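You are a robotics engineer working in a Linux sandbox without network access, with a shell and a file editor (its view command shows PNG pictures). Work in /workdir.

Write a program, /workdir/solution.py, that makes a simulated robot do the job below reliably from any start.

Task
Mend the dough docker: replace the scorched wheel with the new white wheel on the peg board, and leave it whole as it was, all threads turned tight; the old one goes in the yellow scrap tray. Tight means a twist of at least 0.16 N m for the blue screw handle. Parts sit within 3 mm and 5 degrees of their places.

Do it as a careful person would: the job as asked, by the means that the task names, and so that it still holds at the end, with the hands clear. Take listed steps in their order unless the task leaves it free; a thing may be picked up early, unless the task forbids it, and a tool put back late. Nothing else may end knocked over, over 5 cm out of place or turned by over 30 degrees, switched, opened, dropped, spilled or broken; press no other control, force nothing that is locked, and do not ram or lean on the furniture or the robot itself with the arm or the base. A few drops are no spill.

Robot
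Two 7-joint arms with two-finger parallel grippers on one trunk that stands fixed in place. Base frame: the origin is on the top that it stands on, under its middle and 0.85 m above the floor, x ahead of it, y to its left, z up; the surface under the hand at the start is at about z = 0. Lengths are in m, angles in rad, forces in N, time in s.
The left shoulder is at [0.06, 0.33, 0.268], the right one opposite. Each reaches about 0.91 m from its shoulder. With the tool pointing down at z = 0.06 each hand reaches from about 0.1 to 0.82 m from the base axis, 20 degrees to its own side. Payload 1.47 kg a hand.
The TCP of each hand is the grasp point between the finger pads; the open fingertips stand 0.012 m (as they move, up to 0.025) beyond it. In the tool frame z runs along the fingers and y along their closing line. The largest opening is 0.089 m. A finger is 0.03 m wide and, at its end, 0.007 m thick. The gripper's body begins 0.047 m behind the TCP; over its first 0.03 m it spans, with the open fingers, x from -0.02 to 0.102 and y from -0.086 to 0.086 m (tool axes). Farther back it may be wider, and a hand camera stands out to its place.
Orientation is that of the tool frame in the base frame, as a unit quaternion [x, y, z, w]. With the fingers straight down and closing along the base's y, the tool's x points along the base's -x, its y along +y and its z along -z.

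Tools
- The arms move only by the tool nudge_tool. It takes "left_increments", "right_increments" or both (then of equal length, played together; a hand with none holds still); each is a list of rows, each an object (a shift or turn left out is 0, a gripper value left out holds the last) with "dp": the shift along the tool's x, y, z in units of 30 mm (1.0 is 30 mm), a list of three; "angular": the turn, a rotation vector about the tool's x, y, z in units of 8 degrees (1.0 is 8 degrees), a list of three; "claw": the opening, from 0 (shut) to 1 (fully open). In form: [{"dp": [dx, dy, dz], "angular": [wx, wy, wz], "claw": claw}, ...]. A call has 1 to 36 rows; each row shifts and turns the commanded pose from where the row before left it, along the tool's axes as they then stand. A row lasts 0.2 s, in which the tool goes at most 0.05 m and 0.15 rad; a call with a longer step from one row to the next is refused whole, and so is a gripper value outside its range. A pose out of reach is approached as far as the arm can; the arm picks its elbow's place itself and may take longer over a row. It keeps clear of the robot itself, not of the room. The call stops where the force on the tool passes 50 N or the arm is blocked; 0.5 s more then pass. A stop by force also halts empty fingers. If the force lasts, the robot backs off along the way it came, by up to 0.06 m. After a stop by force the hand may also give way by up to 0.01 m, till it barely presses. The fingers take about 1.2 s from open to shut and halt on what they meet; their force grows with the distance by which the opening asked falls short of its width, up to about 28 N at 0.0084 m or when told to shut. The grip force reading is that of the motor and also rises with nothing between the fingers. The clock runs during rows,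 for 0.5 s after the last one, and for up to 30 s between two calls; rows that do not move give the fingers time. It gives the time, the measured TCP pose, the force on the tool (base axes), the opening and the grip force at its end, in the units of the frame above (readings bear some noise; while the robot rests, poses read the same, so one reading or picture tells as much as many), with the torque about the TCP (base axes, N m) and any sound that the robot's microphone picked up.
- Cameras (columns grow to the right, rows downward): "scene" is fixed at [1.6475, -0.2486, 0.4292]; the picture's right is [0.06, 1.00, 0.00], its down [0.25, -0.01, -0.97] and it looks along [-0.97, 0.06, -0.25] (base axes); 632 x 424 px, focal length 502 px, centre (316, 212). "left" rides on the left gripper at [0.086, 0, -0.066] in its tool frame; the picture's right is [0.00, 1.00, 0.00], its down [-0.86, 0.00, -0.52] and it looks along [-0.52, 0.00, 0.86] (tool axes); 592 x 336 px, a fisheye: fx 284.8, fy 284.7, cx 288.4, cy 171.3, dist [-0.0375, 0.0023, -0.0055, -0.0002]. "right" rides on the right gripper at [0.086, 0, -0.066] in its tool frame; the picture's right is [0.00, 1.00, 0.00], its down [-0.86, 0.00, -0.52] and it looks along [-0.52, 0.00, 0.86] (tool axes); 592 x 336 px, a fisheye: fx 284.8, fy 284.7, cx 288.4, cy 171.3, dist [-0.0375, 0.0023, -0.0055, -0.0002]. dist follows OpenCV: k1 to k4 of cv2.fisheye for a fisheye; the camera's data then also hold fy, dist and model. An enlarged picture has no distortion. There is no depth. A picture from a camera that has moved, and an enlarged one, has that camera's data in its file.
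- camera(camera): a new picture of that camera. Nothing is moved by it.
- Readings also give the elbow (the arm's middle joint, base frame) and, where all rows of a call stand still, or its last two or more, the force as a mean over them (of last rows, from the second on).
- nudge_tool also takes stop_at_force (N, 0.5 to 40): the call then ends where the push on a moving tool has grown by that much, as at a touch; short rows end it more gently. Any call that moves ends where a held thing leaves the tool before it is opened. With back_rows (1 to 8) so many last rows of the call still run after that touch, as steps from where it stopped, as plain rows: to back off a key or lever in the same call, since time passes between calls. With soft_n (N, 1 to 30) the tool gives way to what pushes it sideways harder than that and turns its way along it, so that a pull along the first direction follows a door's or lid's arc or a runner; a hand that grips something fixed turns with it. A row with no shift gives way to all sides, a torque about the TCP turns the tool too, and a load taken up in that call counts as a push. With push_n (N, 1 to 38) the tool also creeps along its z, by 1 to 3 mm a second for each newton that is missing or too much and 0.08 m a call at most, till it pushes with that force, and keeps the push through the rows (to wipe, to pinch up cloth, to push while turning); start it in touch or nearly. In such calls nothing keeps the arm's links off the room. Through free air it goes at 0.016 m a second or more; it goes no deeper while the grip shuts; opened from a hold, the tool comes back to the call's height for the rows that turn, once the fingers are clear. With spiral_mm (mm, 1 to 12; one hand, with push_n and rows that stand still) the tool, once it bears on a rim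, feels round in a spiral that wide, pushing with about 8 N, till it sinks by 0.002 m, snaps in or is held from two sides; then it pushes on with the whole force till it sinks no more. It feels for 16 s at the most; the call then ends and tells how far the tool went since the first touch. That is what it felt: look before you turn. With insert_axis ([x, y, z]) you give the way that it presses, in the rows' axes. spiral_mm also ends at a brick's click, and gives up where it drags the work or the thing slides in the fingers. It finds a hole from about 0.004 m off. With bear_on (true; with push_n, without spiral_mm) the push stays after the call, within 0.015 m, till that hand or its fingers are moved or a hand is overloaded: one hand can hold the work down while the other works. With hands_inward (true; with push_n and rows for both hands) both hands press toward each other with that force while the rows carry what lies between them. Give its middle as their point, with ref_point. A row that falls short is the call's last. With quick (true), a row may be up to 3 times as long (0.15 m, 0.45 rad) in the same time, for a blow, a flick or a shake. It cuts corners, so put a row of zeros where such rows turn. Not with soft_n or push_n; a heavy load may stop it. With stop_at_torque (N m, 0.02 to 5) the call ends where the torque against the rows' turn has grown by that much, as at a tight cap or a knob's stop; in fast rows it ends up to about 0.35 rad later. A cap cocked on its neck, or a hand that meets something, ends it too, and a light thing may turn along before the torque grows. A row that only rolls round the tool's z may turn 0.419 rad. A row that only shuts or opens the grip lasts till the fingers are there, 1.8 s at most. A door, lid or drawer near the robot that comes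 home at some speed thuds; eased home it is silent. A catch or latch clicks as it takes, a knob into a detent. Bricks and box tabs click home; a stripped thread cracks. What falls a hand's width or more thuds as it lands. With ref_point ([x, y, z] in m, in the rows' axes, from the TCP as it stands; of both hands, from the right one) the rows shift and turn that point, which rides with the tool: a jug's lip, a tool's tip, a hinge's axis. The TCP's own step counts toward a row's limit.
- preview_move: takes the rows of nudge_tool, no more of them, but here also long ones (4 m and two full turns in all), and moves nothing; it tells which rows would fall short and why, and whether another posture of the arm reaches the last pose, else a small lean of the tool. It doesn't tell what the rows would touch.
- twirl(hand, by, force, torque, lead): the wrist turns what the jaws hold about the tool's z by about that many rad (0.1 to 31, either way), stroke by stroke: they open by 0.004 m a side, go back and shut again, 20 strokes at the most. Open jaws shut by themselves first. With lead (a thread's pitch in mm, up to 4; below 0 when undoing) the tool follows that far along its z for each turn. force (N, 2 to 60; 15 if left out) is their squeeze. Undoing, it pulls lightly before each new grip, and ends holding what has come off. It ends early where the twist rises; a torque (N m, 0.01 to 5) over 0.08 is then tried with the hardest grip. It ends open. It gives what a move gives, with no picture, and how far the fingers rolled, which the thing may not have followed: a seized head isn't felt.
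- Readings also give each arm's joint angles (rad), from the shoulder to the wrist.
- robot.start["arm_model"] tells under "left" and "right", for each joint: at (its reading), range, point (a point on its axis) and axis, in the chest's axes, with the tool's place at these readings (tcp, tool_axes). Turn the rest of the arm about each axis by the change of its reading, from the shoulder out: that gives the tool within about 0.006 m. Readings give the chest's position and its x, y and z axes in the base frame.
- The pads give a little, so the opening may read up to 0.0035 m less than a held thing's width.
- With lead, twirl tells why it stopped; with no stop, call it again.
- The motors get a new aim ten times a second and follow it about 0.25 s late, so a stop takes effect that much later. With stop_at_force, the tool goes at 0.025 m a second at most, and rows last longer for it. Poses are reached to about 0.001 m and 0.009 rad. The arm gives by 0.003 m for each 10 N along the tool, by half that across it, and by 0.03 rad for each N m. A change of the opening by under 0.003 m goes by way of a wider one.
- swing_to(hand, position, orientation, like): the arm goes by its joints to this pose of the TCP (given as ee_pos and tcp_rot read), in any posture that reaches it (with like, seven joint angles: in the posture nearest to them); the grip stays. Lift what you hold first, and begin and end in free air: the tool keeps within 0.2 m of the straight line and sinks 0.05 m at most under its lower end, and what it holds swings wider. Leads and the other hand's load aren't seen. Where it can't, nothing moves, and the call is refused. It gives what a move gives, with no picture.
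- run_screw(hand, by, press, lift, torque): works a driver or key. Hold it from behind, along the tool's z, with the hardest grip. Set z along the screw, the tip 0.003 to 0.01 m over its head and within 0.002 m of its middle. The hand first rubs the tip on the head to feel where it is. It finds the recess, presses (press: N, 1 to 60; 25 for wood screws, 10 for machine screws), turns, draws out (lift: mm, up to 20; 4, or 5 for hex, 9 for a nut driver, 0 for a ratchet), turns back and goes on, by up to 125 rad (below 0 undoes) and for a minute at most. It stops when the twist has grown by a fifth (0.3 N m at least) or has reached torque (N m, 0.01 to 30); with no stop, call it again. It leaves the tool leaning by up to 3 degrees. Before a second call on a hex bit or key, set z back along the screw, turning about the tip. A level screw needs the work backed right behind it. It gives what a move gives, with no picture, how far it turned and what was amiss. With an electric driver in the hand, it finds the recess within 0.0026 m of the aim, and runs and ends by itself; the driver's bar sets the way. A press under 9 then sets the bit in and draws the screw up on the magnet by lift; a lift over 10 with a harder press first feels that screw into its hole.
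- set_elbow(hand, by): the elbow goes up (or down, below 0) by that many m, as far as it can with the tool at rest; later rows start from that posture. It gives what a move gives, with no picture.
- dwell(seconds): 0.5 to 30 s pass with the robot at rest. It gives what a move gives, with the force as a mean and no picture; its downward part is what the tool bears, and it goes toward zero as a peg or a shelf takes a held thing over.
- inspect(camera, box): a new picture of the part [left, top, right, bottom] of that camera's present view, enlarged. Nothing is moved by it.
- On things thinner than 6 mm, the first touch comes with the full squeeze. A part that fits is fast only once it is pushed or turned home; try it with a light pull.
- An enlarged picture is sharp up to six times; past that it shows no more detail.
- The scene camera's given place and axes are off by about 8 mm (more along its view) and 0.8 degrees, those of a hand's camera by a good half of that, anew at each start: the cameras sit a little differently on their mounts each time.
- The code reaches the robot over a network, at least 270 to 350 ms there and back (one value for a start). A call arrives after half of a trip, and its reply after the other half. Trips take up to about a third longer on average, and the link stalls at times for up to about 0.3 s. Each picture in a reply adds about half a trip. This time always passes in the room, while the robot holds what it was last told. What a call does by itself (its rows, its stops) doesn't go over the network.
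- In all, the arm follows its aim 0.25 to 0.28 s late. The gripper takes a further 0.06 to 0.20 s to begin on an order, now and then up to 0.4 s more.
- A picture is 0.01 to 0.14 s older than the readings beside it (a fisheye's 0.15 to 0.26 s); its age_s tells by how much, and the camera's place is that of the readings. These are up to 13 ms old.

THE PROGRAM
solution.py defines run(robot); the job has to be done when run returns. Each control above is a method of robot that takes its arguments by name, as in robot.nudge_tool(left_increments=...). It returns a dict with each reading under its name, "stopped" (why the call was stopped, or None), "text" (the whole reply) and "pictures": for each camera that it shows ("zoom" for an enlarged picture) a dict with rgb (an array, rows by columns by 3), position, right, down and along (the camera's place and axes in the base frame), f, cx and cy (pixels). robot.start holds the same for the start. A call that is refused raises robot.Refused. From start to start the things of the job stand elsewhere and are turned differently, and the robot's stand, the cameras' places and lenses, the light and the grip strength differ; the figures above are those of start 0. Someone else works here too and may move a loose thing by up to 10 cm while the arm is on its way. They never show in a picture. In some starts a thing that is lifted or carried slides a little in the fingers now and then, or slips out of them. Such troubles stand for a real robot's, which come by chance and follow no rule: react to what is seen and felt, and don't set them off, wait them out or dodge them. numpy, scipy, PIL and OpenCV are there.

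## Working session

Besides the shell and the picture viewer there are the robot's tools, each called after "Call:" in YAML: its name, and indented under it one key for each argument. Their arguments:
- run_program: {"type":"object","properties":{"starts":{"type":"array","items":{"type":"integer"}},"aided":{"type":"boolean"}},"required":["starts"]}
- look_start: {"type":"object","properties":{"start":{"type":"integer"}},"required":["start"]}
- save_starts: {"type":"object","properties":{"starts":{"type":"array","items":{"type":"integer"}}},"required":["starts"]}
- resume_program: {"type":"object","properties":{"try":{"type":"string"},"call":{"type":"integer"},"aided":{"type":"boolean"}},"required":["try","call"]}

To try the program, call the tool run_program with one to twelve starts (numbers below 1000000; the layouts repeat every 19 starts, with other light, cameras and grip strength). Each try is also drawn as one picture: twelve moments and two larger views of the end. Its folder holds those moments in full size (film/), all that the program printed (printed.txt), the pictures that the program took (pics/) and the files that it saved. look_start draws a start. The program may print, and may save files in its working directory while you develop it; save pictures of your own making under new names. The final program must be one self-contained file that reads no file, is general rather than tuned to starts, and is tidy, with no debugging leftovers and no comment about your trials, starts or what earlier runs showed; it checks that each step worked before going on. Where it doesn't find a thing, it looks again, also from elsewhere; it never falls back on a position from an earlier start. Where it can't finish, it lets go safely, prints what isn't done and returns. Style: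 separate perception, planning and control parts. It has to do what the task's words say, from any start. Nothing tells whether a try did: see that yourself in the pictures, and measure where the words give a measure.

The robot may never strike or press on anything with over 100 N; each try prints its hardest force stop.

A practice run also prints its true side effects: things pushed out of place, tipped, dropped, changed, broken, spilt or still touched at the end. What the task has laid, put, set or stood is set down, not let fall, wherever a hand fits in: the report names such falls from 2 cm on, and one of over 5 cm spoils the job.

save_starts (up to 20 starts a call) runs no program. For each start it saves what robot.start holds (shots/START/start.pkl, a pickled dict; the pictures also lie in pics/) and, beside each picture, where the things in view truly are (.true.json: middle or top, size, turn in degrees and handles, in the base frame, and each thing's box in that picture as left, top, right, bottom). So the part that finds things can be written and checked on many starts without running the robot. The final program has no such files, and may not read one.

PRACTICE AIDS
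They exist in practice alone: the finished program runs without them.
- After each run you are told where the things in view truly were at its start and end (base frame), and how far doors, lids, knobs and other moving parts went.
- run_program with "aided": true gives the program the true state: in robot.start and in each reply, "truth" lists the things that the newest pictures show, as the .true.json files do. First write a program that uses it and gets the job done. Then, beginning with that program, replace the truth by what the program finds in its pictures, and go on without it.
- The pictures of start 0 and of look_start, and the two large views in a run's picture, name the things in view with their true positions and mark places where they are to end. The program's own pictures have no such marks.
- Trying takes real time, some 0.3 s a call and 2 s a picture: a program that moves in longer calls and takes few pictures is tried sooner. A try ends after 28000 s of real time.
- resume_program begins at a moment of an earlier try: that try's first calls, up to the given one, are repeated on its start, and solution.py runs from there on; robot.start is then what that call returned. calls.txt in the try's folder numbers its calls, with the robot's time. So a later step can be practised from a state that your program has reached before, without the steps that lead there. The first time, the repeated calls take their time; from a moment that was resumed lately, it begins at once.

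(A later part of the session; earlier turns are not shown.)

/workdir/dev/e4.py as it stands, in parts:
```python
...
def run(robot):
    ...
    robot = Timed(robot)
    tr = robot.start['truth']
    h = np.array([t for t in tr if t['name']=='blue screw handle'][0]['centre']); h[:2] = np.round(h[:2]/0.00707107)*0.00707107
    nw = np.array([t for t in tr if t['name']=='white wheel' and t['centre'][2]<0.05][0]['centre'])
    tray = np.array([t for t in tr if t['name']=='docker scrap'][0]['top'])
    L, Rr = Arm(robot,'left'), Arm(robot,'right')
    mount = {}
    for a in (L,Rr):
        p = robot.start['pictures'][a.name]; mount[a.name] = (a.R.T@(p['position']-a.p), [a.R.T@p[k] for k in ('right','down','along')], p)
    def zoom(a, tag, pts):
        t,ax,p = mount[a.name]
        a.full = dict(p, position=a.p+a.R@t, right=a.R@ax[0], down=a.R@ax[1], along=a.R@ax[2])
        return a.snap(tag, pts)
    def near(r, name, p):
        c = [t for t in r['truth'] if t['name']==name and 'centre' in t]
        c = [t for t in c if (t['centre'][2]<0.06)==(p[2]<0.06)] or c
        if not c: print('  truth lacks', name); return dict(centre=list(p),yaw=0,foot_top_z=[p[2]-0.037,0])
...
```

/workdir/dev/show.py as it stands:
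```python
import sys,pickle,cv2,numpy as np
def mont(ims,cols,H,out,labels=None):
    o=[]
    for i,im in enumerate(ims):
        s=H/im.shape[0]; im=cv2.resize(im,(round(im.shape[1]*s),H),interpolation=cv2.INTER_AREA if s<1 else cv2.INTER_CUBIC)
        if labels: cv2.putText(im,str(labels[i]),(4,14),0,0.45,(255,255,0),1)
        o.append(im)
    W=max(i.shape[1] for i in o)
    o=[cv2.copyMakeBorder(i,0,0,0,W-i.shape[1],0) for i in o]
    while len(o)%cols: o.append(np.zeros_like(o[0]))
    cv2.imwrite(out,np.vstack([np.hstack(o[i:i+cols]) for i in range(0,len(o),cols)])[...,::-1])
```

View /workdir/tmp/m.png

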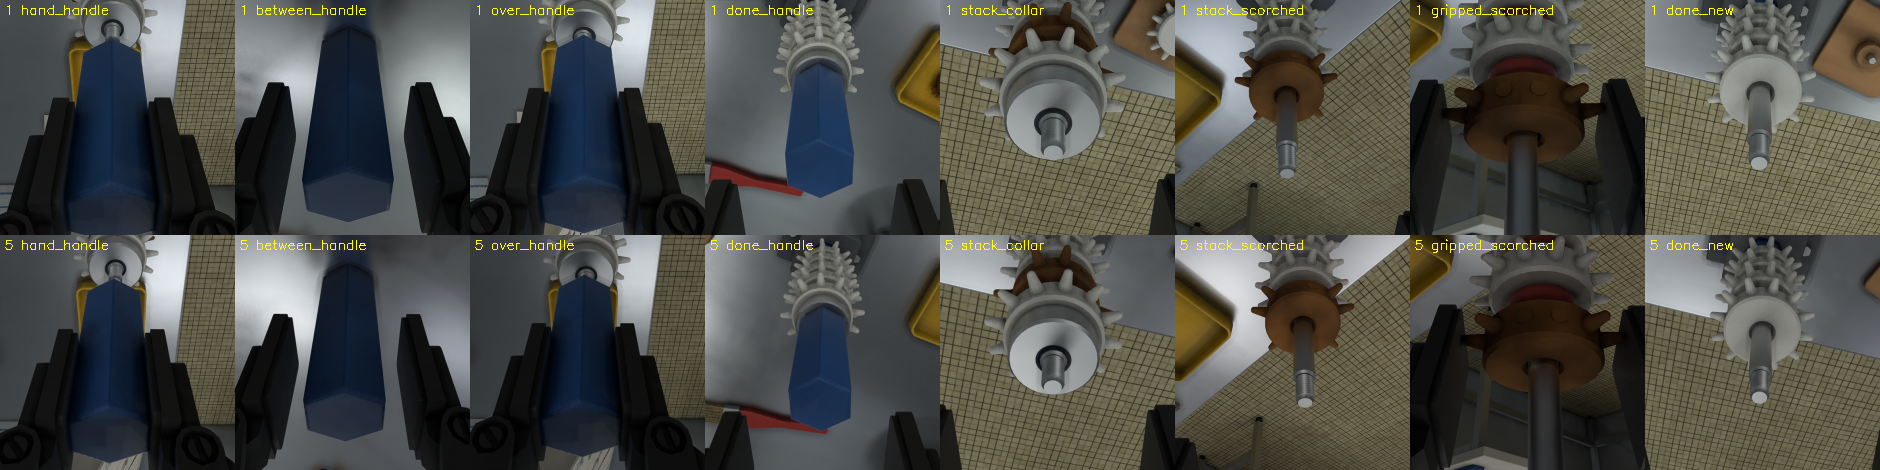

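View /workdir/tmp/m2.png

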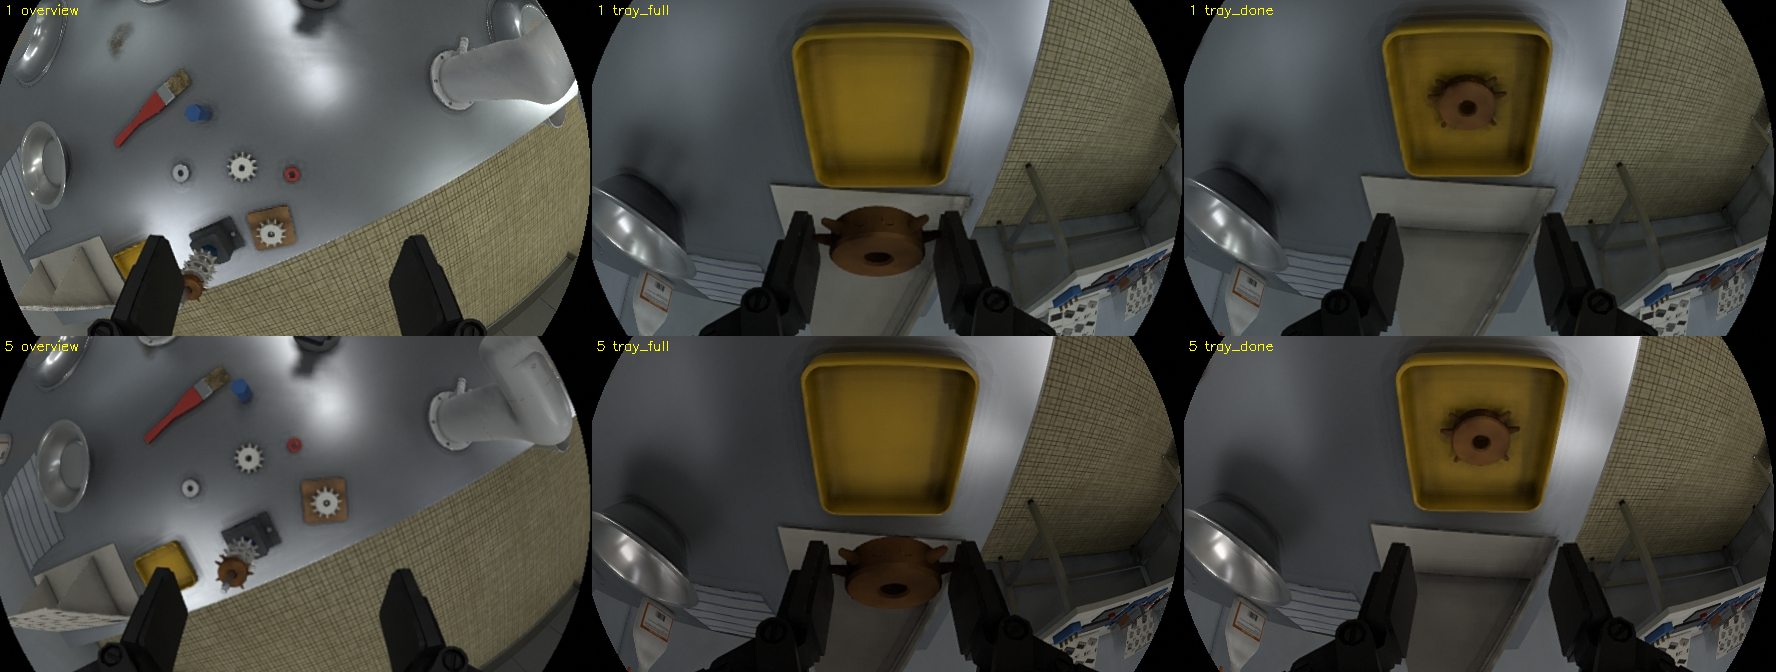

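```bash
cd /workdir; python3 - <<'E'
import pickle,sys,numpy as np,cv2
sys.path.insert(0,'dev')
from show import mont
g=lambda im,k=1.5: np.clip(im*k,0,255).astype(np.uint8)
ims=[]
L=pickle.load(open('runs/006_start7/log.pkl','rb')); ims.append(g([e for e in L if e['tag']=='calib'][0]['pic']['rgb']))
L=pickle.load(open('runs/008_start5/log.pkl','rb'))
T=lambda t:[e for e in L if e['tag']==t][0]['pic']['rgb']
ims+= [g(T('over_collar'),1.2)[150:550,100:500],g(T('over_spacer'),2)[150:550,100:500],g(T('table_wheel'))[130:530,80:480],g(T('hand_scorched'),2.2),g(T('tray_done'),1.8)[55:155,245:345]]
mont(ims,3,520,'tmp/m.png')
E
```

```text
(no output)
```

View /workdir/tmp/m.png

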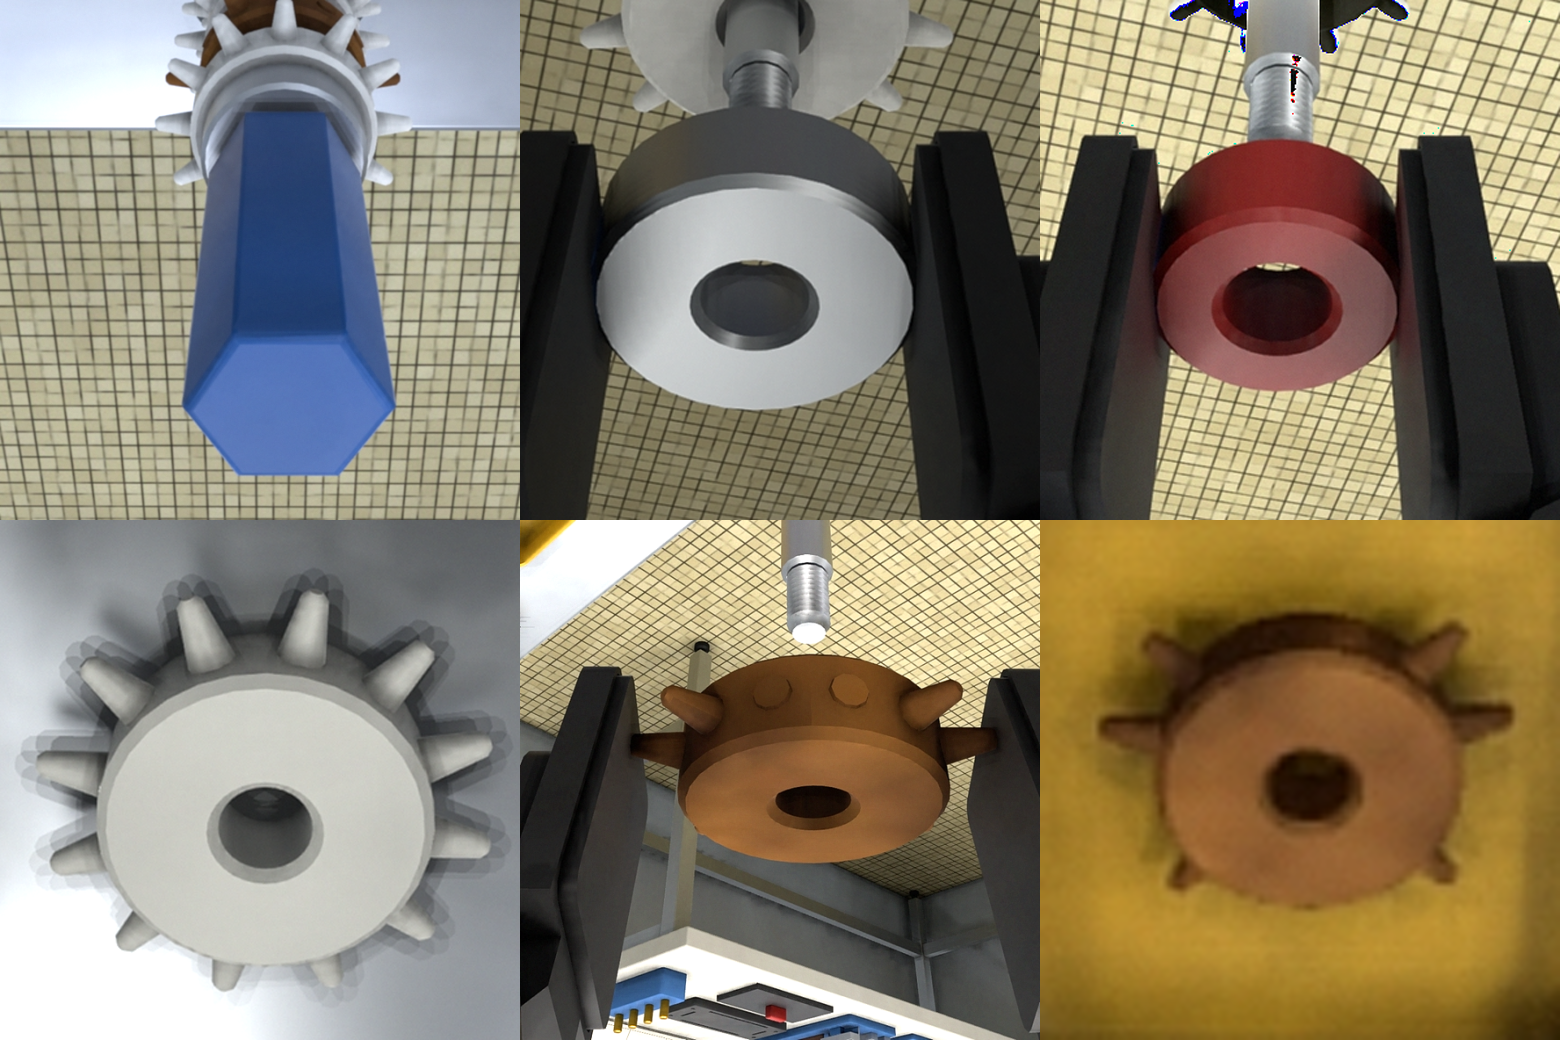

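```bash
mkdir -p /workdir/dev/src; cd /workdir/dev/src; cat > a_model.py <<'E'
"""Mend the dough docker: swap its scorched wheel for the new one on the peg board.

The file has five parts: the model of the things, perception, planning, control, and the job that joins them.
Lengths are in m, angles in rad, forces in N; places are in the robot's base frame unless said otherwise.
"""
import itertools
import math
from collections import namedtuple
from dataclasses import dataclass, field

import cv2
import numpy as np
from scipy import ndimage
from scipy.spatial.transform import Rotation

# ======================================================================================================================
# Model: geometry, the docker's parts and the hand
# ======================================================================================================================

DEG = math.pi / 180
TURN = 2 * math.pi
UP = np.array([0.0, 0.0, 1.0])


class Trouble(Exception):
    """A step has not worked."""


class Lost(Trouble):
    """A part is not in the hand, or not where it was thought to be."""


def rotation(vector):
    return Rotation.from_rotvec(vector).as_matrix()


def wrap(angle, period=TURN):
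    return (angle + period / 2) % period - period / 2


def unit(vectors):
    return vectors / (np.linalg.norm(vectors, axis=-1, keepdims=True) + 1e-12)


def heading(vector):
    return math.atan2(vector[1], vector[0])


def level_distance(a, b):
    return np.linalg.norm(np.asarray(a)[..., :2] - np.asarray(b)[..., :2], axis=-1)


def at_height(point, z):
    return np.array([point[0], point[1], z])


def circle(radius, z, count):
    angles = np.arange(count) * TURN / count
    return np.column_stack([radius * np.cos(angles), radius * np.sin(angles), np.full(count, z)])


def square_grid(half, step):
    ticks = np.arange(-round(half / step), round(half / step) + 1) * step
    return np.array([[x, y, 0.0] for x in ticks for y in ticks])


class Pose:
    """A rigid frame: its origin p and its axes, the columns of R."""

    def __init__(self, p, R):
        self.p, self.R = np.array(p, float), R

    @staticmethod
    def upright(p, yaw=0.0):
        return Pose(p, rotation(yaw * UP))

    @staticmethod
    def on_side(p, axis_heading):
        return Pose(p, rotation(axis_heading * UP) @ rotation([0, TURN / 4, 0]) @ rotation(TURN / 4 * UP))

    def __matmul__(self, other):
        return Pose(self.apply(other.p), self.R @ other.R)

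    def apply(self, points):
        return points @ self.R.T + self.p

    def local(self, points):
        return (points - self.p) @ self.R

    def inverse(self):
        return Pose(-self.p @ self.R, self.R.T)

    def nudged(self, change, axes):
        """The frame shifted by change[:3] and turned about its origin by change[3:], both along the given axes."""
        return Pose(self.p + axes @ change[:3], rotation(axes @ change[3:]) @ self.R)

    @property
    def yaw(self):
        return heading(self.R[:, 0])

    @property
    def tilt(self):
        return math.acos(min(1.0, abs(self.R[2, 2])))


@dataclass(frozen=True)
class Shape:
    """A kind of thing. Its frame lies in its middle, with z along its bore."""
    radius: float
    height: float
    bore: float = 0.0
    chamfer: float = 0.001
    sides: int = 36
    spike_tip: float = 0.0
    hue: float = None
    length: float = 0.0

    @property
    def period(self):
        """The turn about its axis after which it looks the same; 0 for a round thing."""
        if self.length:
            return TURN / 2
        return TURN / SPIKES if self.spike_tip else TURN / self.sides if self.sides < 12 else 0.0

    @property
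    def reach(self):
        return max(self.radius, self.spike_tip, math.hypot(self.radius, self.length / 2))

    @property
    def width(self):
        """What the jaws measure across it."""
        return 2 * self.reach * math.cos(self.period / 2)

    @property
    def corners(self):
        """The corners of its convex body, spikes left out."""
        top, edge = self.height / 2, self.chamfer
        if self.length:
            return np.array(list(itertools.product(*[(-v, v) for v in (self.length / 2, self.radius, top)])))
        profile = [(self.radius - edge, top), (self.radius, top - edge)]
        return np.vstack([circle(r, sign * z, self.sides) for r, z in profile for sign in (1, -1)])


SPIKES = 12
SPIKE_ROOT, SPIKE_END = 0.003, 0.0014
HANDLE = Shape(radius=0.015, height=0.074, chamfer=0.001, sides=6, hue=218)
COLLAR = Shape(radius=0.017, height=0.012, bore=0.0065)
SPACER = Shape(radius=0.013, height=0.012, bore=0.0065, hue=0)
WHEEL = Shape(radius=0.020, height=0.0138, bore=0.0065, spike_tip=0.028)
SCORCHED = Shape(radius=0.020, height=0.0138, bore=0.0065, spike_tip=0.028, hue=22)
TRAY = Shape(radius=0.05, length=0.12, height=0.025, hue=45)
E
cat > b_perception.py <<'E'


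# ======================================================================================================================
# Perception: pictures in, poses out
# ======================================================================================================================

Sighting = namedtuple('Sighting', 'pose quality')
MOUNT_SLACK = np.array([0.005] * 3 + [0.5 * DEG] * 3)


class View:
    """A picture and its camera. The error is that of the camera's given place and axes, in its own axes."""

    def __init__(self, picture, error=np.zeros(6)):
        self.picture = picture
        self.rgb = np.asarray(picture['rgb'], np.float32)
        self.given = Pose(picture['position'], np.column_stack([picture[k] for k in ('right', 'down', 'along')]))
        self.correct(error)
        self._smooth, self._grain = {}, {}

    def correct(self, error):
        self.error = error
        self.camera = self.given.nudged(error, self.given.R)

    def pixels(self, points):
        lens = self.picture
        x, y, z = np.moveaxis(self.camera.local(points), -1, 0)
        if lens.get('model') == 'fisheye':
            off_axis = np.hypot(x, y) + 1e-12
            angle = np.minimum(np.arctan2(off_axis, z), 1.35)
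            scale = angle * np.polyval([*lens['dist'][::-1], 1.0], angle ** 2) / off_axis
        else:
            scale = 1 / np.maximum(z, 1e-6)
        return np.stack([lens['cx'] + lens['f'] * x * scale, lens['cy'] + lens.get('fy', lens['f']) * y * scale], -1)

    def shows(self, points, margin=3):
        uv = self.pixels(points)
        ahead = unit(self.camera.local(points))[..., 2] > math.cos(62 * DEG)
        return ahead & np.all((uv > margin) & (uv < np.array(self.rgb.shape[1::-1]) - margin), axis=-1)

    def density(self, point):
        """Pixels to the metre at that point."""
        across = unit(np.cross(point - self.camera.p, self.camera.R[:, 1]))
        return np.linalg.norm(self.pixels(point + 0.001 * across) - self.pixels(point)) / 0.001

    def smooth(self, sigma):
        sigma = round(max(0.6, sigma), 1)
        if sigma not in self._smooth:
            self._smooth[sigma] = cv2.GaussianBlur(self.rgb, (0, 0), sigma)
        return self._smooth[sigma]

    def colours(self, points):
        return sample(self.smooth(1.0), self.pixels(points))

    def grain(self, sigma):
        """Edge strength from 0 to 1 with the doubled angle of the edge's normal, as one complex picture."""
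        sigma = round(max(0.6, sigma) * 2) / 2
        if sigma not in self._grain:
            image = self.smooth(sigma)
            slope = (np.gradient(image, axis=1) + 1j * np.gradient(image, axis=0)) * max(1.0, sigma)
            self._grain[sigma] = (slope ** 2).mean(2) / ((abs(slope) ** 2).mean(2) + faint(image.mean(2)) ** 2)
        return self._grain[sigma]


def faint(brightness):
    """The slope, in grey levels a pixel, below which a change is grain or shading and no edge."""
    return 1.2 + 0.012 * brightness


def sample(image, uv):
    where = [uv[..., 1], uv[..., 0]]
    return np.stack([ndimage.map_coordinates(image[..., k], where, order=1, mode='nearest') for k in range(3)], -1)


def has_colour(colours, hue):
    """Which of the colours are of that hue (degrees); with None, which are white, grey or steel."""
    hsv = cv2.cvtColor(np.float32(colours).reshape(-1, 1, 3), cv2.COLOR_RGB2HSV).reshape(np.shape(colours))
    if hue is None:
        return hsv[..., 1] < 0.27
    tolerance, depth = (25, 0.36) if hue > 180 else (11, 0.42) if hue < 40 else (12, 0.6)
    return (abs(wrap(hsv[..., 0] - hue, 360)) < tolerance) & (hsv[..., 1] > depth) & (hsv[..., 2] > 14)


def strung(corners, spacing):
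    """Evenly spaced points on a closed polygon, and its direction at each."""
    loop = np.vstack([corners, corners[:1]])
    sides = np.diff(loop, axis=0)
    marks = np.concatenate([[0], np.cumsum(np.linalg.norm(sides, axis=1))])
    along = np.arange(spacing / 2, marks[-1], spacing)
    side = np.searchsorted(marks, along) - 1
    directions = unit(sides[side])
    return loop[side] + directions * (along - marks[side])[:, None], directions


def contour(corners, eye):
    """Those corners of a convex body that bound it as seen from the eye, in order."""
    along = unit(corners.mean(0) - eye)
    across = unit(np.cross(along, np.eye(3)[np.argmin(abs(along))]))
    rays = corners - eye
    flat = rays @ np.column_stack([across, np.cross(along, across)]) / (rays @ along)[:, None]
    return corners[cv2.convexHull(np.float32(flat), returnPoints=False).ravel()]


def behind_hub(shape, points, eye):
    probes = points[:, None] + unit(eye - points)[:, None] * np.linspace(0.001, 0.03, 20)[:, None]
    inside = (np.hypot(probes[..., 0], probes[..., 1]) < shape.radius) & (abs(probes[..., 2]) < shape.height / 2)
    return inside.any(1)


def spike_edges(shape, eye):
    """Points on the flanks of a wheel's spikes that the hub doesn't hide, their directions and their spike's number."""
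    outward = circle(1.0, 0.0, SPIKES)
    aside = unit(np.cross(outward, eye - outward * shape.radius))
    root = np.array([outward * shape.radius + sign * SPIKE_ROOT * aside for sign in (1, -1)])
    end = np.array([outward * shape.spike_tip + sign * SPIKE_END * aside for sign in (1, -1)])
    shares = np.linspace(0.25, 0.85, 4)[:, None, None, None]
    points = root + shares * (end - root)
    directions = np.broadcast_to(unit(end - root), points.shape).reshape(-1, 3)
    numbers = np.broadcast_to(np.arange(SPIKES), points.shape[:-1]).ravel()
    seen = ~behind_hub(shape, points.reshape(-1, 3), eye)
    return points.reshape(-1, 3)[seen], directions[seen], numbers[seen]


def outline(shape, eye, fine):
    """Points on the edges that a thing shows to the eye and their directions, all in the thing's frame."""
    spacing = 0.004 if shape.length else 0.0015
    face = math.copysign(shape.height / 2, eye[2])
    below = face - math.copysign(shape.chamfer, face)
    edges = [strung(contour(shape.corners, eye), spacing)]
    if shape.spike_tip:
        points, directions = edges[0]
        near_face = points[:, 2] * face > 0
        edges = [(points[near_face], directions[near_face]), spike_edges(shape, eye)[:2]]
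    if shape.bore and abs(eye[2] - face) > 0.25 * np.linalg.norm(eye):
        edges.append(strung(circle(shape.bore + shape.chamfer, face, 36), spacing))
        rims = [(shape.radius - shape.chamfer, face, 1)]
        if fine:
            rims += [(shape.radius, below, 1), (shape.bore, below, -1)]
        for radius, z, side in rims:
            points, directions = strung(circle(radius, z, 36), spacing)
            seen = side * (points[:, :2] @ eye[:2]) > 0
            edges.append((points[seen], directions[seen]))
    return np.vstack([e[0] for e in edges]), np.vstack([e[1] for e in edges])


def skin(shape, eye):
    """Points of a thing that show its own colour to the eye, in its frame."""
    if shape.bore and abs(eye[2]) > 0.4 * np.linalg.norm(eye):
        return circle((shape.radius + shape.bore) / 2, math.copysign(shape.height / 2, eye[2]), 12)
    return 0.6 * strung(contour(shape.corners, eye), shape.reach / 2)[0]


def traced(view, pose, points, directions):
    """Where edge points of a thing lie in the picture, and the edge's normal there."""
    uv = view.pixels(pose.apply(points))
    along = unit(view.pixels(pose.apply(points + 1e-4 * directions)) - uv)
    return uv, along @ np.array([[0.0, 1.0], [-1.0, 0.0]])


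def agreement(view, uv, normals, sigma):
    """For each point, from -1 to 1: has the picture an edge there that runs the right way?"""
    grain = view.grain(sigma)
    column, row = (np.clip(np.rint(uv[..., k]).astype(int), 0, grain.shape[1 - k] - 1) for k in (0, 1))
    return (grain[row, column] * (normals[:, 0] - 1j * normals[:, 1]) ** 2).real


def best_shift(view, shape, pose, shifts, step):
    """Slides the thing's outline over the picture; gives the best of the shifted poses that has the right colour."""
    eye = pose.local(view.camera.p)
    offsets = (view.pixels(pose.p + shifts) - view.pixels(pose.p))[:, None]
    coloured = has_colour(sample(view.smooth(1.0), view.pixels(pose.apply(skin(shape, eye))) + offsets), shape.hue)
    likely = np.flatnonzero((coloured.mean(1) > 0.5) & view.shows(pose.p + shifts))
    if not len(likely):
        return Sighting(pose, 0.0)
    uv, normals = traced(view, pose, *outline(shape, eye, fine=False))
    scores = agreement(view, uv + offsets[likely], normals, 0.5 * step * view.density(pose.p)).mean(1)
    return Sighting(Pose(pose.p + shifts[likely[scores.argmax()]], pose.R), scores.max())


def edge_matches(view, shape, pose, reach):
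    """Seeks each outline point's edge along its normal, within reach; gives the pairs and how many were sought."""
    density = view.density(pose.p)
    points, directions = outline(shape, pose.local(view.camera.p), fine=density > 4000)
    sought = len(points)
    uv, normals = traced(view, pose, points, directions)
    span, sigma = max(1.5, reach * density), max(0.7, 0.00012 * density)
    steps = np.arange(-math.ceil(span * 2) - 2, math.ceil(span * 2) + 3) / 2
    lines = uv[:, None] + normals[:, None] * steps[:, None]
    aside = normals[:, None, ::-1] * [1, -1] * max(1.0, 0.0004 * density)
    profiles = np.mean([sample(view.smooth(sigma), lines + k * aside) for k in (-1, 0, 1)], axis=0)
    slopes = np.sqrt((np.gradient(profiles, 0.5, axis=1) ** 2).mean(2))
    before, here, after = slopes[:, :-2], slopes[:, 1:-1], slopes[:, 2:]
    peaks = (here >= before) & (here > after) & (here > faint(profiles.mean((1, 2)))[:, None])
    merit = peaks * np.sqrt(here) * np.exp(-(steps[1:-1] / span) ** 2)
    best = (np.arange(sought), merit.argmax(1))
    found = (merit[best] > 0) & view.shows(pose.apply(points))
    bend = np.minimum(before[best] - 2 * here[best] + after[best], -1e-6)
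    offsets = steps[1:-1][best[1]] + 0.25 * (before[best] - after[best]) / bend
    return points[found], normals[found], (uv + normals * offsets[:, None])[found], sought


def align(views, shape, start, slack, axes=np.eye(3), calibrate=False, starts=None):
    """Fits a thing's outline to the edges in the views.

    The slack tells how far the pose may stray from the start: three shifts and three turns along the axes. With
    calibrate, the error of the views' camera is fitted too, and starts tell where each view seems to show the thing.
    """
    spread = np.concatenate([slack, MOUNT_SLACK * calibrate])
    free = np.flatnonzero(spread)
    state, first_error = np.zeros(12), views[0].error

    def posed(values):
        if calibrate:
            for view in views:
                view.correct(first_error + values[6:] * spread[6:])
        return start.nudged(values[:6] * spread[:6], axes)

    def misses(values):
        pose = posed(values)
        return np.concatenate([((view.pixels(pose.apply(points)) - edges) * normals).sum(1) / density
                               for view, density, (points, normals, edges, _) in zip(views, densities, matches)])

    densities = [view.density(start.p) for view in views]
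    fineness = max(0.00012, 0.35 / min(densities))
    for reach in (0.0015, 0.0015, 0.001, 0.0007, 0.0005, 0.0004):
        seen = starts or [posed(state)] * len(views)
        matches = [edge_matches(view, shape, pose, reach) for view, pose in zip(views, seen)]
        for sweep in range(3):
            miss = misses(state)
            slopes = np.column_stack([(misses(state + 1e-4 * np.eye(12)[k]) - miss) / 1e-4 for k in free])
            tolerance = 0.01 if starts and sweep < 2 else max(fineness, reach / 3)
            weights = 0.2 / (fineness ** 2 * (1 + (miss / tolerance) ** 2) ** 2)
            state[free] -= np.linalg.solve(slopes.T @ (slopes * weights[:, None]) + np.eye(len(free)),
                                           slopes.T @ (miss * weights) + state[free])
        starts = None
    quality = np.count_nonzero(abs(misses(state)) < 2.5 * fineness) / sum(match[3] for match in matches)
    return Sighting(posed(state), quality)
E
cd /workdir; cat > dev/P.py <<'E'
import glob,pickle,sys,time
sys.path.insert(0,'/workdir/dev')
from show import mont
for f in sorted(glob.glob('/workdir/dev/src/[a-e]_*.py')): exec(compile(open(f).read(),f,'exec'))
def draw(view,shape,pose,gain=1.5,col=(0,255,0),im=None,up=1):
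    if im is None:
        im=np.clip(view.rgb*gain,0,255).astype(np.uint8)
        if up>1: im=cv2.resize(im,None,fx=up,fy=up,interpolation=cv2.INTER_CUBIC)
    pts,_=outline(shape,pose.local(view.camera.p),view.density(pose.p)>4000)
    for u,v in view.pixels(pose.apply(pts)): cv2.circle(im,(int(round(((u+.5)*up-.5)*8)),int(round(((v+.5)*up-.5)*8))),10,col,-1,cv2.LINE_AA,3)
    return im
def load(r): return pickle.load(open(f'/workdir/runs/{r}/log.pkl','rb'))
def true_docker(s):
    import json
    t=json.load(open(glob.glob(f'/workdir/shots/{s%19}/pics/*scene.true.json')[0])); t=t if isinstance(t,list) else t['things']
    for f in glob.glob(f'/workdir/shots/{s%19}/pics/*.true.json'):
        t=json.load(open(f)); t=t if isinstance(t,list) else t['things']
        for x in t:
            if x['name']=='blue screw handle':
                h=np.array(x['centre']); h[:2]=np.round(h[:2]/0.00707107)*0.00707107; return h
E
head -c 600 shots/3/pics/*scene.true.json; cat > dev/t1.py <<'E'
from P import *
ims=[]; out={}
for s in (2,6,7,10,15,16):
    L=load(f'006_start{s}'); h=true_docker(s)
    for arm in ('left','right'):
        t=time.time()
        V=[View(e['pic']) for e in L if e['tag']=='calib' and e['arm']==arm]
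        st=[]
        for v in V:
            c=max((best_shift(v,HANDLE,Pose.upright(h,y*DEG),square_grid(0.012,0.001),0.001) for y in (125,135,145)),key=lambda c:c.quality)
            a=align([v],HANDLE,c.pose,[.003,.003,.005,.02,.02,.1]); st.append(a.pose)
            print('  ',round(c.quality,2),round(a.quality,2),np.round((a.pose.p-h)*1e3,1),end='')
        r=align(V,HANDLE,Pose.upright(h,135*DEG),[.02,.02,0,0,0,.2] if arm=='left' else [0]*6,calibrate=True,starts=st)
        print('\n',s,arm,round(r.quality,2),np.round((r.pose.p-h)*1e3,2),round(r.pose.yaw/DEG,2),np.round(V[0].error[:3]*1e3,1),np.round(V[0].error[3:]/DEG,2),round(time.time()-t,1))
        out[s,arm]=V[0].error
        if s==7: ims+=[draw(v,HANDLE,r.pose) for v in V]
pickle.dump(out,open('/workdir/tmp/err.pkl','wb'))
mont(ims,3,520,'/workdir/tmp/m.png')
E
cd dev; python3 t1.py
```

```text
{"time_s": 0.0, "things": [{"name": "white wheel", "centre": [0.431, 0.021, 0.105], "size": [0.056, 0.056, 0.014], "yaw": 135.0, "tilt": 0, "foot_top_z": [0.098, 0.112], "box": [256, 188, 276, 199]}, {"name": "white wheel", "centre": [0.431, 0.021, 0.131], "size": [0.056, 0.056, 0.014], "yaw": 135.0, "tilt": 0, "foot_top_z": [0.124, 0.138], "box": [255, 180, 276, 190]}, {"name": "white wheel", "centre": [0.431, 0.021, 0.157], "size": [0.056, 0.056, 0.014], "yaw": 135.0, "tilt": 0, "foot_top_z": [0.15, 0.164], "box": [254, 171, 275, 182]}, {"name": "white wheel", "centre": [0.316, 0.076, 0.027]   0.78 0.96 [-3.8 -0.4 -0.2]   0.84 1.0 [-0.3 -4.5 -0.2]   0.84 0.99 [ 3.  -0.9 -0.4]   0.82 1.0 [ 1.8  1.3 -1. ]
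 2 left 0.97 [-0.37 -0.68  0.  ] 134.82 [-2.3  3.2  1. ] [ 0.35 -0.11 -0.04] 1.5
   0.85 1.0 [-5.2  3.9  1.8]   0.78 1.0 [-5.7  3.8  1.9]
 2 right 1.0 [0. 0. 0.] 135.0 [-5.   1.9  4.8] [ 0.08  0.01 -0.16] 0.3
   0.73 0.98 [ 5.7  3.5 -0.5]   0.83 1.0 [-4.1  5.4 -0.1]   0.84 1.0 [-6.8 -4.8 -1.2]   0.79 0.83 [-0.1 -7.   0.5]
 6 left 1.0 [-0.33 -0.47  0.  ] 135.21 [ 1.6 -3.9 -4.1] [ 0.64 -0.04  0.55] 0.8
   0.74 0.8 [  2.5   1.  -10.4]   0.74 0.45 [-9.7 -1.  -0.8]
 6 right 0.66 [0. 0. 0.] 135.0 [-1.7  4.6  0.5] [-0.42  0.16 -0.43] 0.5
   0.63 0.85 [ 2.8  7.7 -1.8]   0.73 1.0 [-8.1  4.1 -3.2]   0.74 0.83 [-3.2 -6.7 -2.9]   0.78 0.74 [ 5.  -5.3 -3.3]
 7 left 0.98 [-0.35  0.74  0.  ] 134.83 [-1.8 -5.5 -7.5] [-0.05 -0.42  0.05] 1.0
   0.83 0.97 [ 2.9  3.1 -0.4]   0.81 0.69 [-0.8  1.2  0.7]
 7 right 1.0 [0. 0. 0.] 135.0 [-1.  -2.1 -5.8] [ 0.18 -0.28 -0.19] 0.4
   0.86 0.99 [-3.4 -3.2  1.1]   0.9 1.0 [ 3.6 -2.7  1.6]   0.9 0.98 [3.2 4.4 1.2]   0.89 0.99 [-1.7  4.4  0.4]
 10 left 0.96 [-0.16  0.57  0.  ] 135.04 [-0.5  3.8  3.7] [0.08 0.27 0.19] 1.0
   0.83 0.98 [-1.6 -2.5  4. ]   0.78 0.75 [-5.4 -2.5 -1.2]
 10 right 0.81 [0. 0. 0.] 135.0 [0.8 9.1 1.5] [ 2.26  0.22 -0.32] 0.4
   0.77 1.0 [ 1.2 -1.2 -0.9]   0.85 1.0 [ 2.   0.9 -1. ]   0.83 0.99 [-0.1  1.5 -1.7]   0.85 0.88 [-0.1  0.8 -2.7]
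 15 left 0.97 [0.7  0.28 0.  ] 134.31 [ 2.5  1.  -1. ] [-0.04 -0.4   0.67] 1.0
   0.85 0.96 [ 1.6  1.9 -0.7]   0.83 0.94 [ 2.   2.4 -1.6]
 15 right 1.0 [0. 0. 0.] 135.0 [-2.   0.5 -4.4] [ 0.43  0.1  -0.18] 0.4
   0.62 0.74 [5.  0.7 3.3]   0.72 0.79 [-0.8  4.9 -4.1]   0.73 0.73 [-3.5  0.4 -2.6]   0.75 0.88 [-0.8 -6.1 -5.4]
 16 left 0.85 [0.8  0.02 0.  ] 135.01 [ 2.2 -3.5 -6.2] [-0.26  0.25  0.11] 1.0
   0.75 0.86 [-9.  -5.2 -2.5]   0.79 0.6 [-10.4  -5.8  -1.9]
 16 right 0.55 [0. 0. 0.] 135.0 [3.1 6.5 2.8] [-0.1   0.41  0.63] 0.5
```

View /workdir/tmp/m.png

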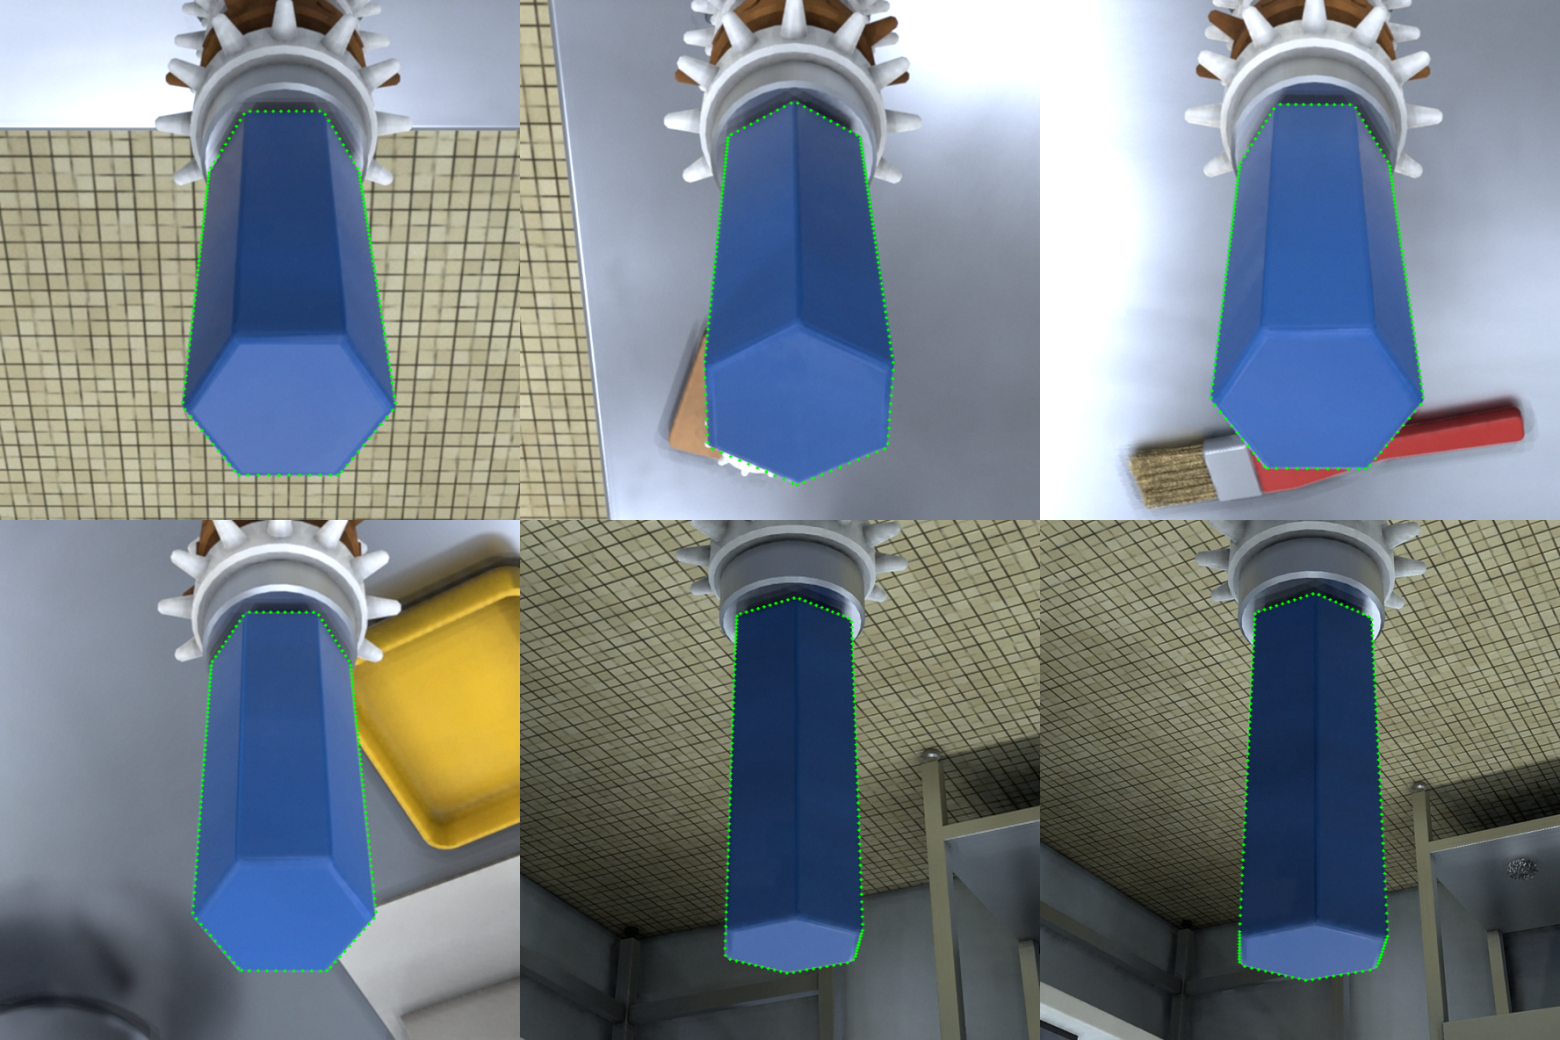

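```bash
cd /workdir/dev; cat > t2.py <<'E'
from P import *
ims=[]; out={}
for s in (2,6,7,10,15,16):
    L=load(f'006_start{s}'); h=true_docker(s)
    for arm in ('left','right'):
        t=time.time()
        V=[View(e['pic']) for e in L if e['tag']=='calib' and e['arm']==arm]
        st=[]
        for v in V:
            c=max((best_shift(v,HANDLE,Pose.upright(h+z*UP,y*DEG),square_grid(0.016,0.001),0.001) for y in range(0,60,10) for z in np.arange(-.009,.01,.003)),key=lambda c:c.quality)
            a=align([v],HANDLE,c.pose,[.003,.003,.005,.02,.02,.1]); st.append(Pose.upright(a.pose.p,135*DEG+wrap(a.pose.yaw-135*DEG,TURN/6)))
            print('  ',round(c.quality,2),round(a.quality,2),end='')
        if arm=='left': r=align(V,HANDLE,Pose.upright(h,135*DEG),[.02,.02,0,0.005,0.005,.2],calibrate=True,starts=st)
        else: r=align(V,HANDLE,r.pose,[0]*6,calibrate=True,starts=st)
        print('\n',s,arm,round(r.quality,2),np.round((r.pose.p-h)*1e3,2),np.round(r.pose.R[:2,2]/DEG,2),round(r.pose.yaw/DEG,2),np.round(V[0].error[:3]*1e3,1),np.round(V[0].error[3:]/DEG,2),round(time.time()-t,1),
          np.round(h,4),[t['centre'] for t in L[0]['truth'] if 'handle' in t['name']] if L[0].get('truth') else '')
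        out[s,arm]=V[0].error
pickle.dump(out,open('/workdir/tmp/err.pkl','wb'))
for s in (6,7,10,15,16): print(s,[e['tag'] for e in load(f'007_start{s}')][-1],len(load(f'007_start{s}')))
E
python3 t2.py
```

```text
   0.79 0.92   0.78 1.0   0.78 0.99   0.8 1.0
 2 left 0.99 [-0.36 -0.67  0.  ] [-0.07 -0.  ] 134.91 [-2.3  3.1  0.9] [ 0.3  -0.1  -0.04] 7.3 [0.6081 0.0566 0.267 ] [[0.608, 0.057, 0.267]]
   0.85 0.99   0.84 0.96
 2 right 1.0 [-0.36 -0.67  0.  ] [-0.07 -0.  ] 134.91 [-5.5  1.6  4.5] [ 0.09  0.01 -0.16] 3.5 [0.6081 0.0566 0.267 ] [[0.608, 0.057, 0.267]]
   0.82 0.99   0.87 1.0   0.84 1.0   0.83 0.99
 6 left 1.0 [-0.34 -0.47  0.  ] [-0.02  0.03] 135.21 [ 1.6 -3.9 -4.1] [ 0.64 -0.05  0.56] 6.9 [ 0.4667 -0.0141  0.267 ] [[0.467, -0.014, 0.267]]
   0.84 0.99   0.83 1.0
 6 right 1.0 [-0.34 -0.47  0.  ] [-0.02  0.03] 135.21 [-1.   1.8 -8.3] [-0.33 -0.   -0.29] 3.3 [ 0.4667 -0.0141  0.267 ] [[0.467, -0.014, 0.267]]
   0.79 0.99   0.84 1.0   0.83 0.99   0.83 0.99
 7 left 0.98 [-0.34  0.76  0.  ] [ 0.05 -0.08] 134.76 [-1.8 -5.4 -7.5] [-0.01 -0.43  0.01] 6.3 [0.4313 0.0212 0.267 ] [[0.431, 0.021, 0.267]]
   0.82 0.99   0.83 0.99
 7 right 1.0 [-0.34  0.76  0.  ] [ 0.05 -0.08] 134.76 [-0.1 -2.1 -5.9] [ 0.19 -0.27 -0.09] 3.6 [0.4313 0.0212 0.267 ] [[0.431, 0.021, 0.267]]
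   0.81 0.99   0.81 1.0   0.85 0.9   0.85 0.99
 10 left 0.97 [-0.16  0.58  0.  ] [-0.01 -0.05] 135.02 [-0.4  3.8  3.7] [0.07 0.27 0.18] 8.3 [0.6081 0.0566 0.267 ] [[0.608, 0.057, 0.267]]
   0.88 0.9   0.87 1.0
 10 right 0.94 [-0.16  0.58  0.  ] [-0.01 -0.05] 135.02 [ 1.6 -2.5  5.3] [-0.2   0.14 -0.41] 3.3 [0.6081 0.0566 0.267 ] [[0.608, 0.057, 0.267]]
   0.81 0.99   0.84 1.0   0.83 0.99   0.85 1.0
 15 left 0.98 [0.7  0.28 0.  ] [-0.01 -0.01] 134.32 [ 2.6  1.  -1. ] [-0.04 -0.41  0.67] 5.9 [ 0.396  -0.0141  0.267 ] [[0.396, -0.014, 0.267]]
   0.85 1.0   0.86 0.97
 15 right 1.0 [0.7  0.28 0.  ] [-0.01 -0.01] 134.32 [-1.8  1.  -3.9] [ 0.44  0.08 -0.12] 2.9 [ 0.396  -0.0141  0.267 ] [[0.396, -0.014, 0.267]]
   0.76 0.97   0.84 0.99   0.85 0.97   0.8 0.99
 16 left 0.98 [ 0.76 -0.01  0.  ] [-0.02 -0.04] 135.16 [ 2.3 -1.3 -7. ] [0.32 0.23 0.18] 6.0 [ 0.502  -0.0495  0.267 ] [[0.502, -0.05, 0.267]]
   0.84 1.0   0.84 0.78
 16 right 1.0 [ 0.76 -0.01  0.  ] [-0.02 -0.04] 135.16 [ 3.3  4.7 -3.1] [-0.1   0.15 -0.17] 2.6 [ 0.502  -0.0495  0.267 ] [[0.502, -0.05, 0.267]]
6 tray_done 24
7 tray_done 24
10 tray_done 24
15 tray_done 24
16 tray_done 24
```

```bash
cd /workdir/dev; cat > t3.py <<'E'
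from P import *
from dataclasses import replace
err=pickle.load(open('/workdir/tmp/err.pkl','rb'))
SH=dict(collar=(COLLAR,'steel collar'),wheel=(WHEEL,'white wheel'),spacer=(SPACER,'red spacer'),scorched=(SCORCHED,'scorched wheel'),handle=(HANDLE,'blue screw handle'))
def truth(e,name,v):
    c=[t for t in e['truth'] if t['name']==name]
    return min(c,key=lambda t:np.linalg.norm(np.array(t['centre'])-e['p'])) if c else None
ims=[];lab=[]
for s in (6,7,10,15,16):
    L=load(f'007_start{s}')
    for e in L:
        k=e['tag'].split('_')
        if k[1] not in SH or k[0] not in('table','hand','gripped'): continue
        sh,name=SH[k[1]]; v=View(e['pic'],err[s,e['arm']]); t=truth(e,name,v)
        if t is None: continue
        p0=Pose.upright(t['centre'],t['yaw']*DEG)
        c=best_shift(v,sh,p0,square_grid(0.005,0.0005),0.001)
        a=align([v],sh,c.pose,[.003,.003,.003,.03,.03,.1])
        print(s,e['tag'].ljust(20),round(c.quality,2),round(a.quality,2),np.round((a.pose.p-p0.p)*1e3,1),np.round(a.pose.R[:2,2]/DEG,1),round(wrap(a.pose.yaw-p0.yaw)/DEG,1),t['tilt'])
        if s==7 and len(k)==2: ims.append(draw(v,sh,a.pose)); lab.append(e['tag'])
mont(ims,5,380,'/workdir/tmp/m.png',lab)
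E
python3 t3.py | sort -k2,2 -s
```

```text
6 gripped_collar       0.69 0.76 [-0.5 -0.6  0.9] [-0.   0.1] 4.9 0
6 gripped_spacer       0.48 0.67 [-0.2 -0.8  0.2] [ 0.3 -0.1] -0.5 0
6 gripped_wheel        0.56 0.68 [ 0.1 -0.1  0.8] [-0.3  0.1] -0.1 0
6 hand_collar          0.81 0.72 [ 0.1 -0.3  0.3] [-0.  0.] 5.7 0
6 hand_handle          0.86 0.97 [ 0.8 -2.4 -1. ] [ 0.9 -1. ] -0.4 0
6 hand_spacer          0.72 0.64 [ 0.2 -0.1  0.3] [0.3 0. ] 0.3 0
6 hand_wheel           0.66 0.69 [-0.6 -0.2  0.9] [-0.3  0.1] -0.2 0
6 table_collar         0.83 0.75 [ 0.2 -0.6 -0.2] [-0.3  0.6] 1.8 0
6 table_collar_full    0.86 0.71 [ 0.4 -0.8 -1.7] [0.2 0.6] -1.0 0
6 table_handle         0.92 0.94 [-0.8 -1.   0.6] [-0.1 -0.1] -0.5 0
6 table_handle_full    0.93 0.96 [-0.6 -1.2 -0.2] [0.2 0.2] -0.3 0
6 table_spacer         0.81 0.71 [-0.6 -1.3  0.6] [-0.  0.] 0.0 0
6 table_spacer_full    0.89 0.72 [-0.5 -1.6  0.3] [-0.2 -0.8] -0.1 0
6 table_wheel          0.76 0.69 [-0.6 -0.9  0.3] [-0.1 -0.1] -0.3 0
6 table_wheel_full     0.65 0.7 [ 0.2 -0.6 -1.5] [-0.2  0.2] -0.6 0Traceback (most recent call last):
  File "/workdir/dev/t3.py", line 13, in <module>
    if k[1] not in SH or k[0] not in('table','hand','gripped'): continue
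       ~^^^
IndexError: list index out of range
```

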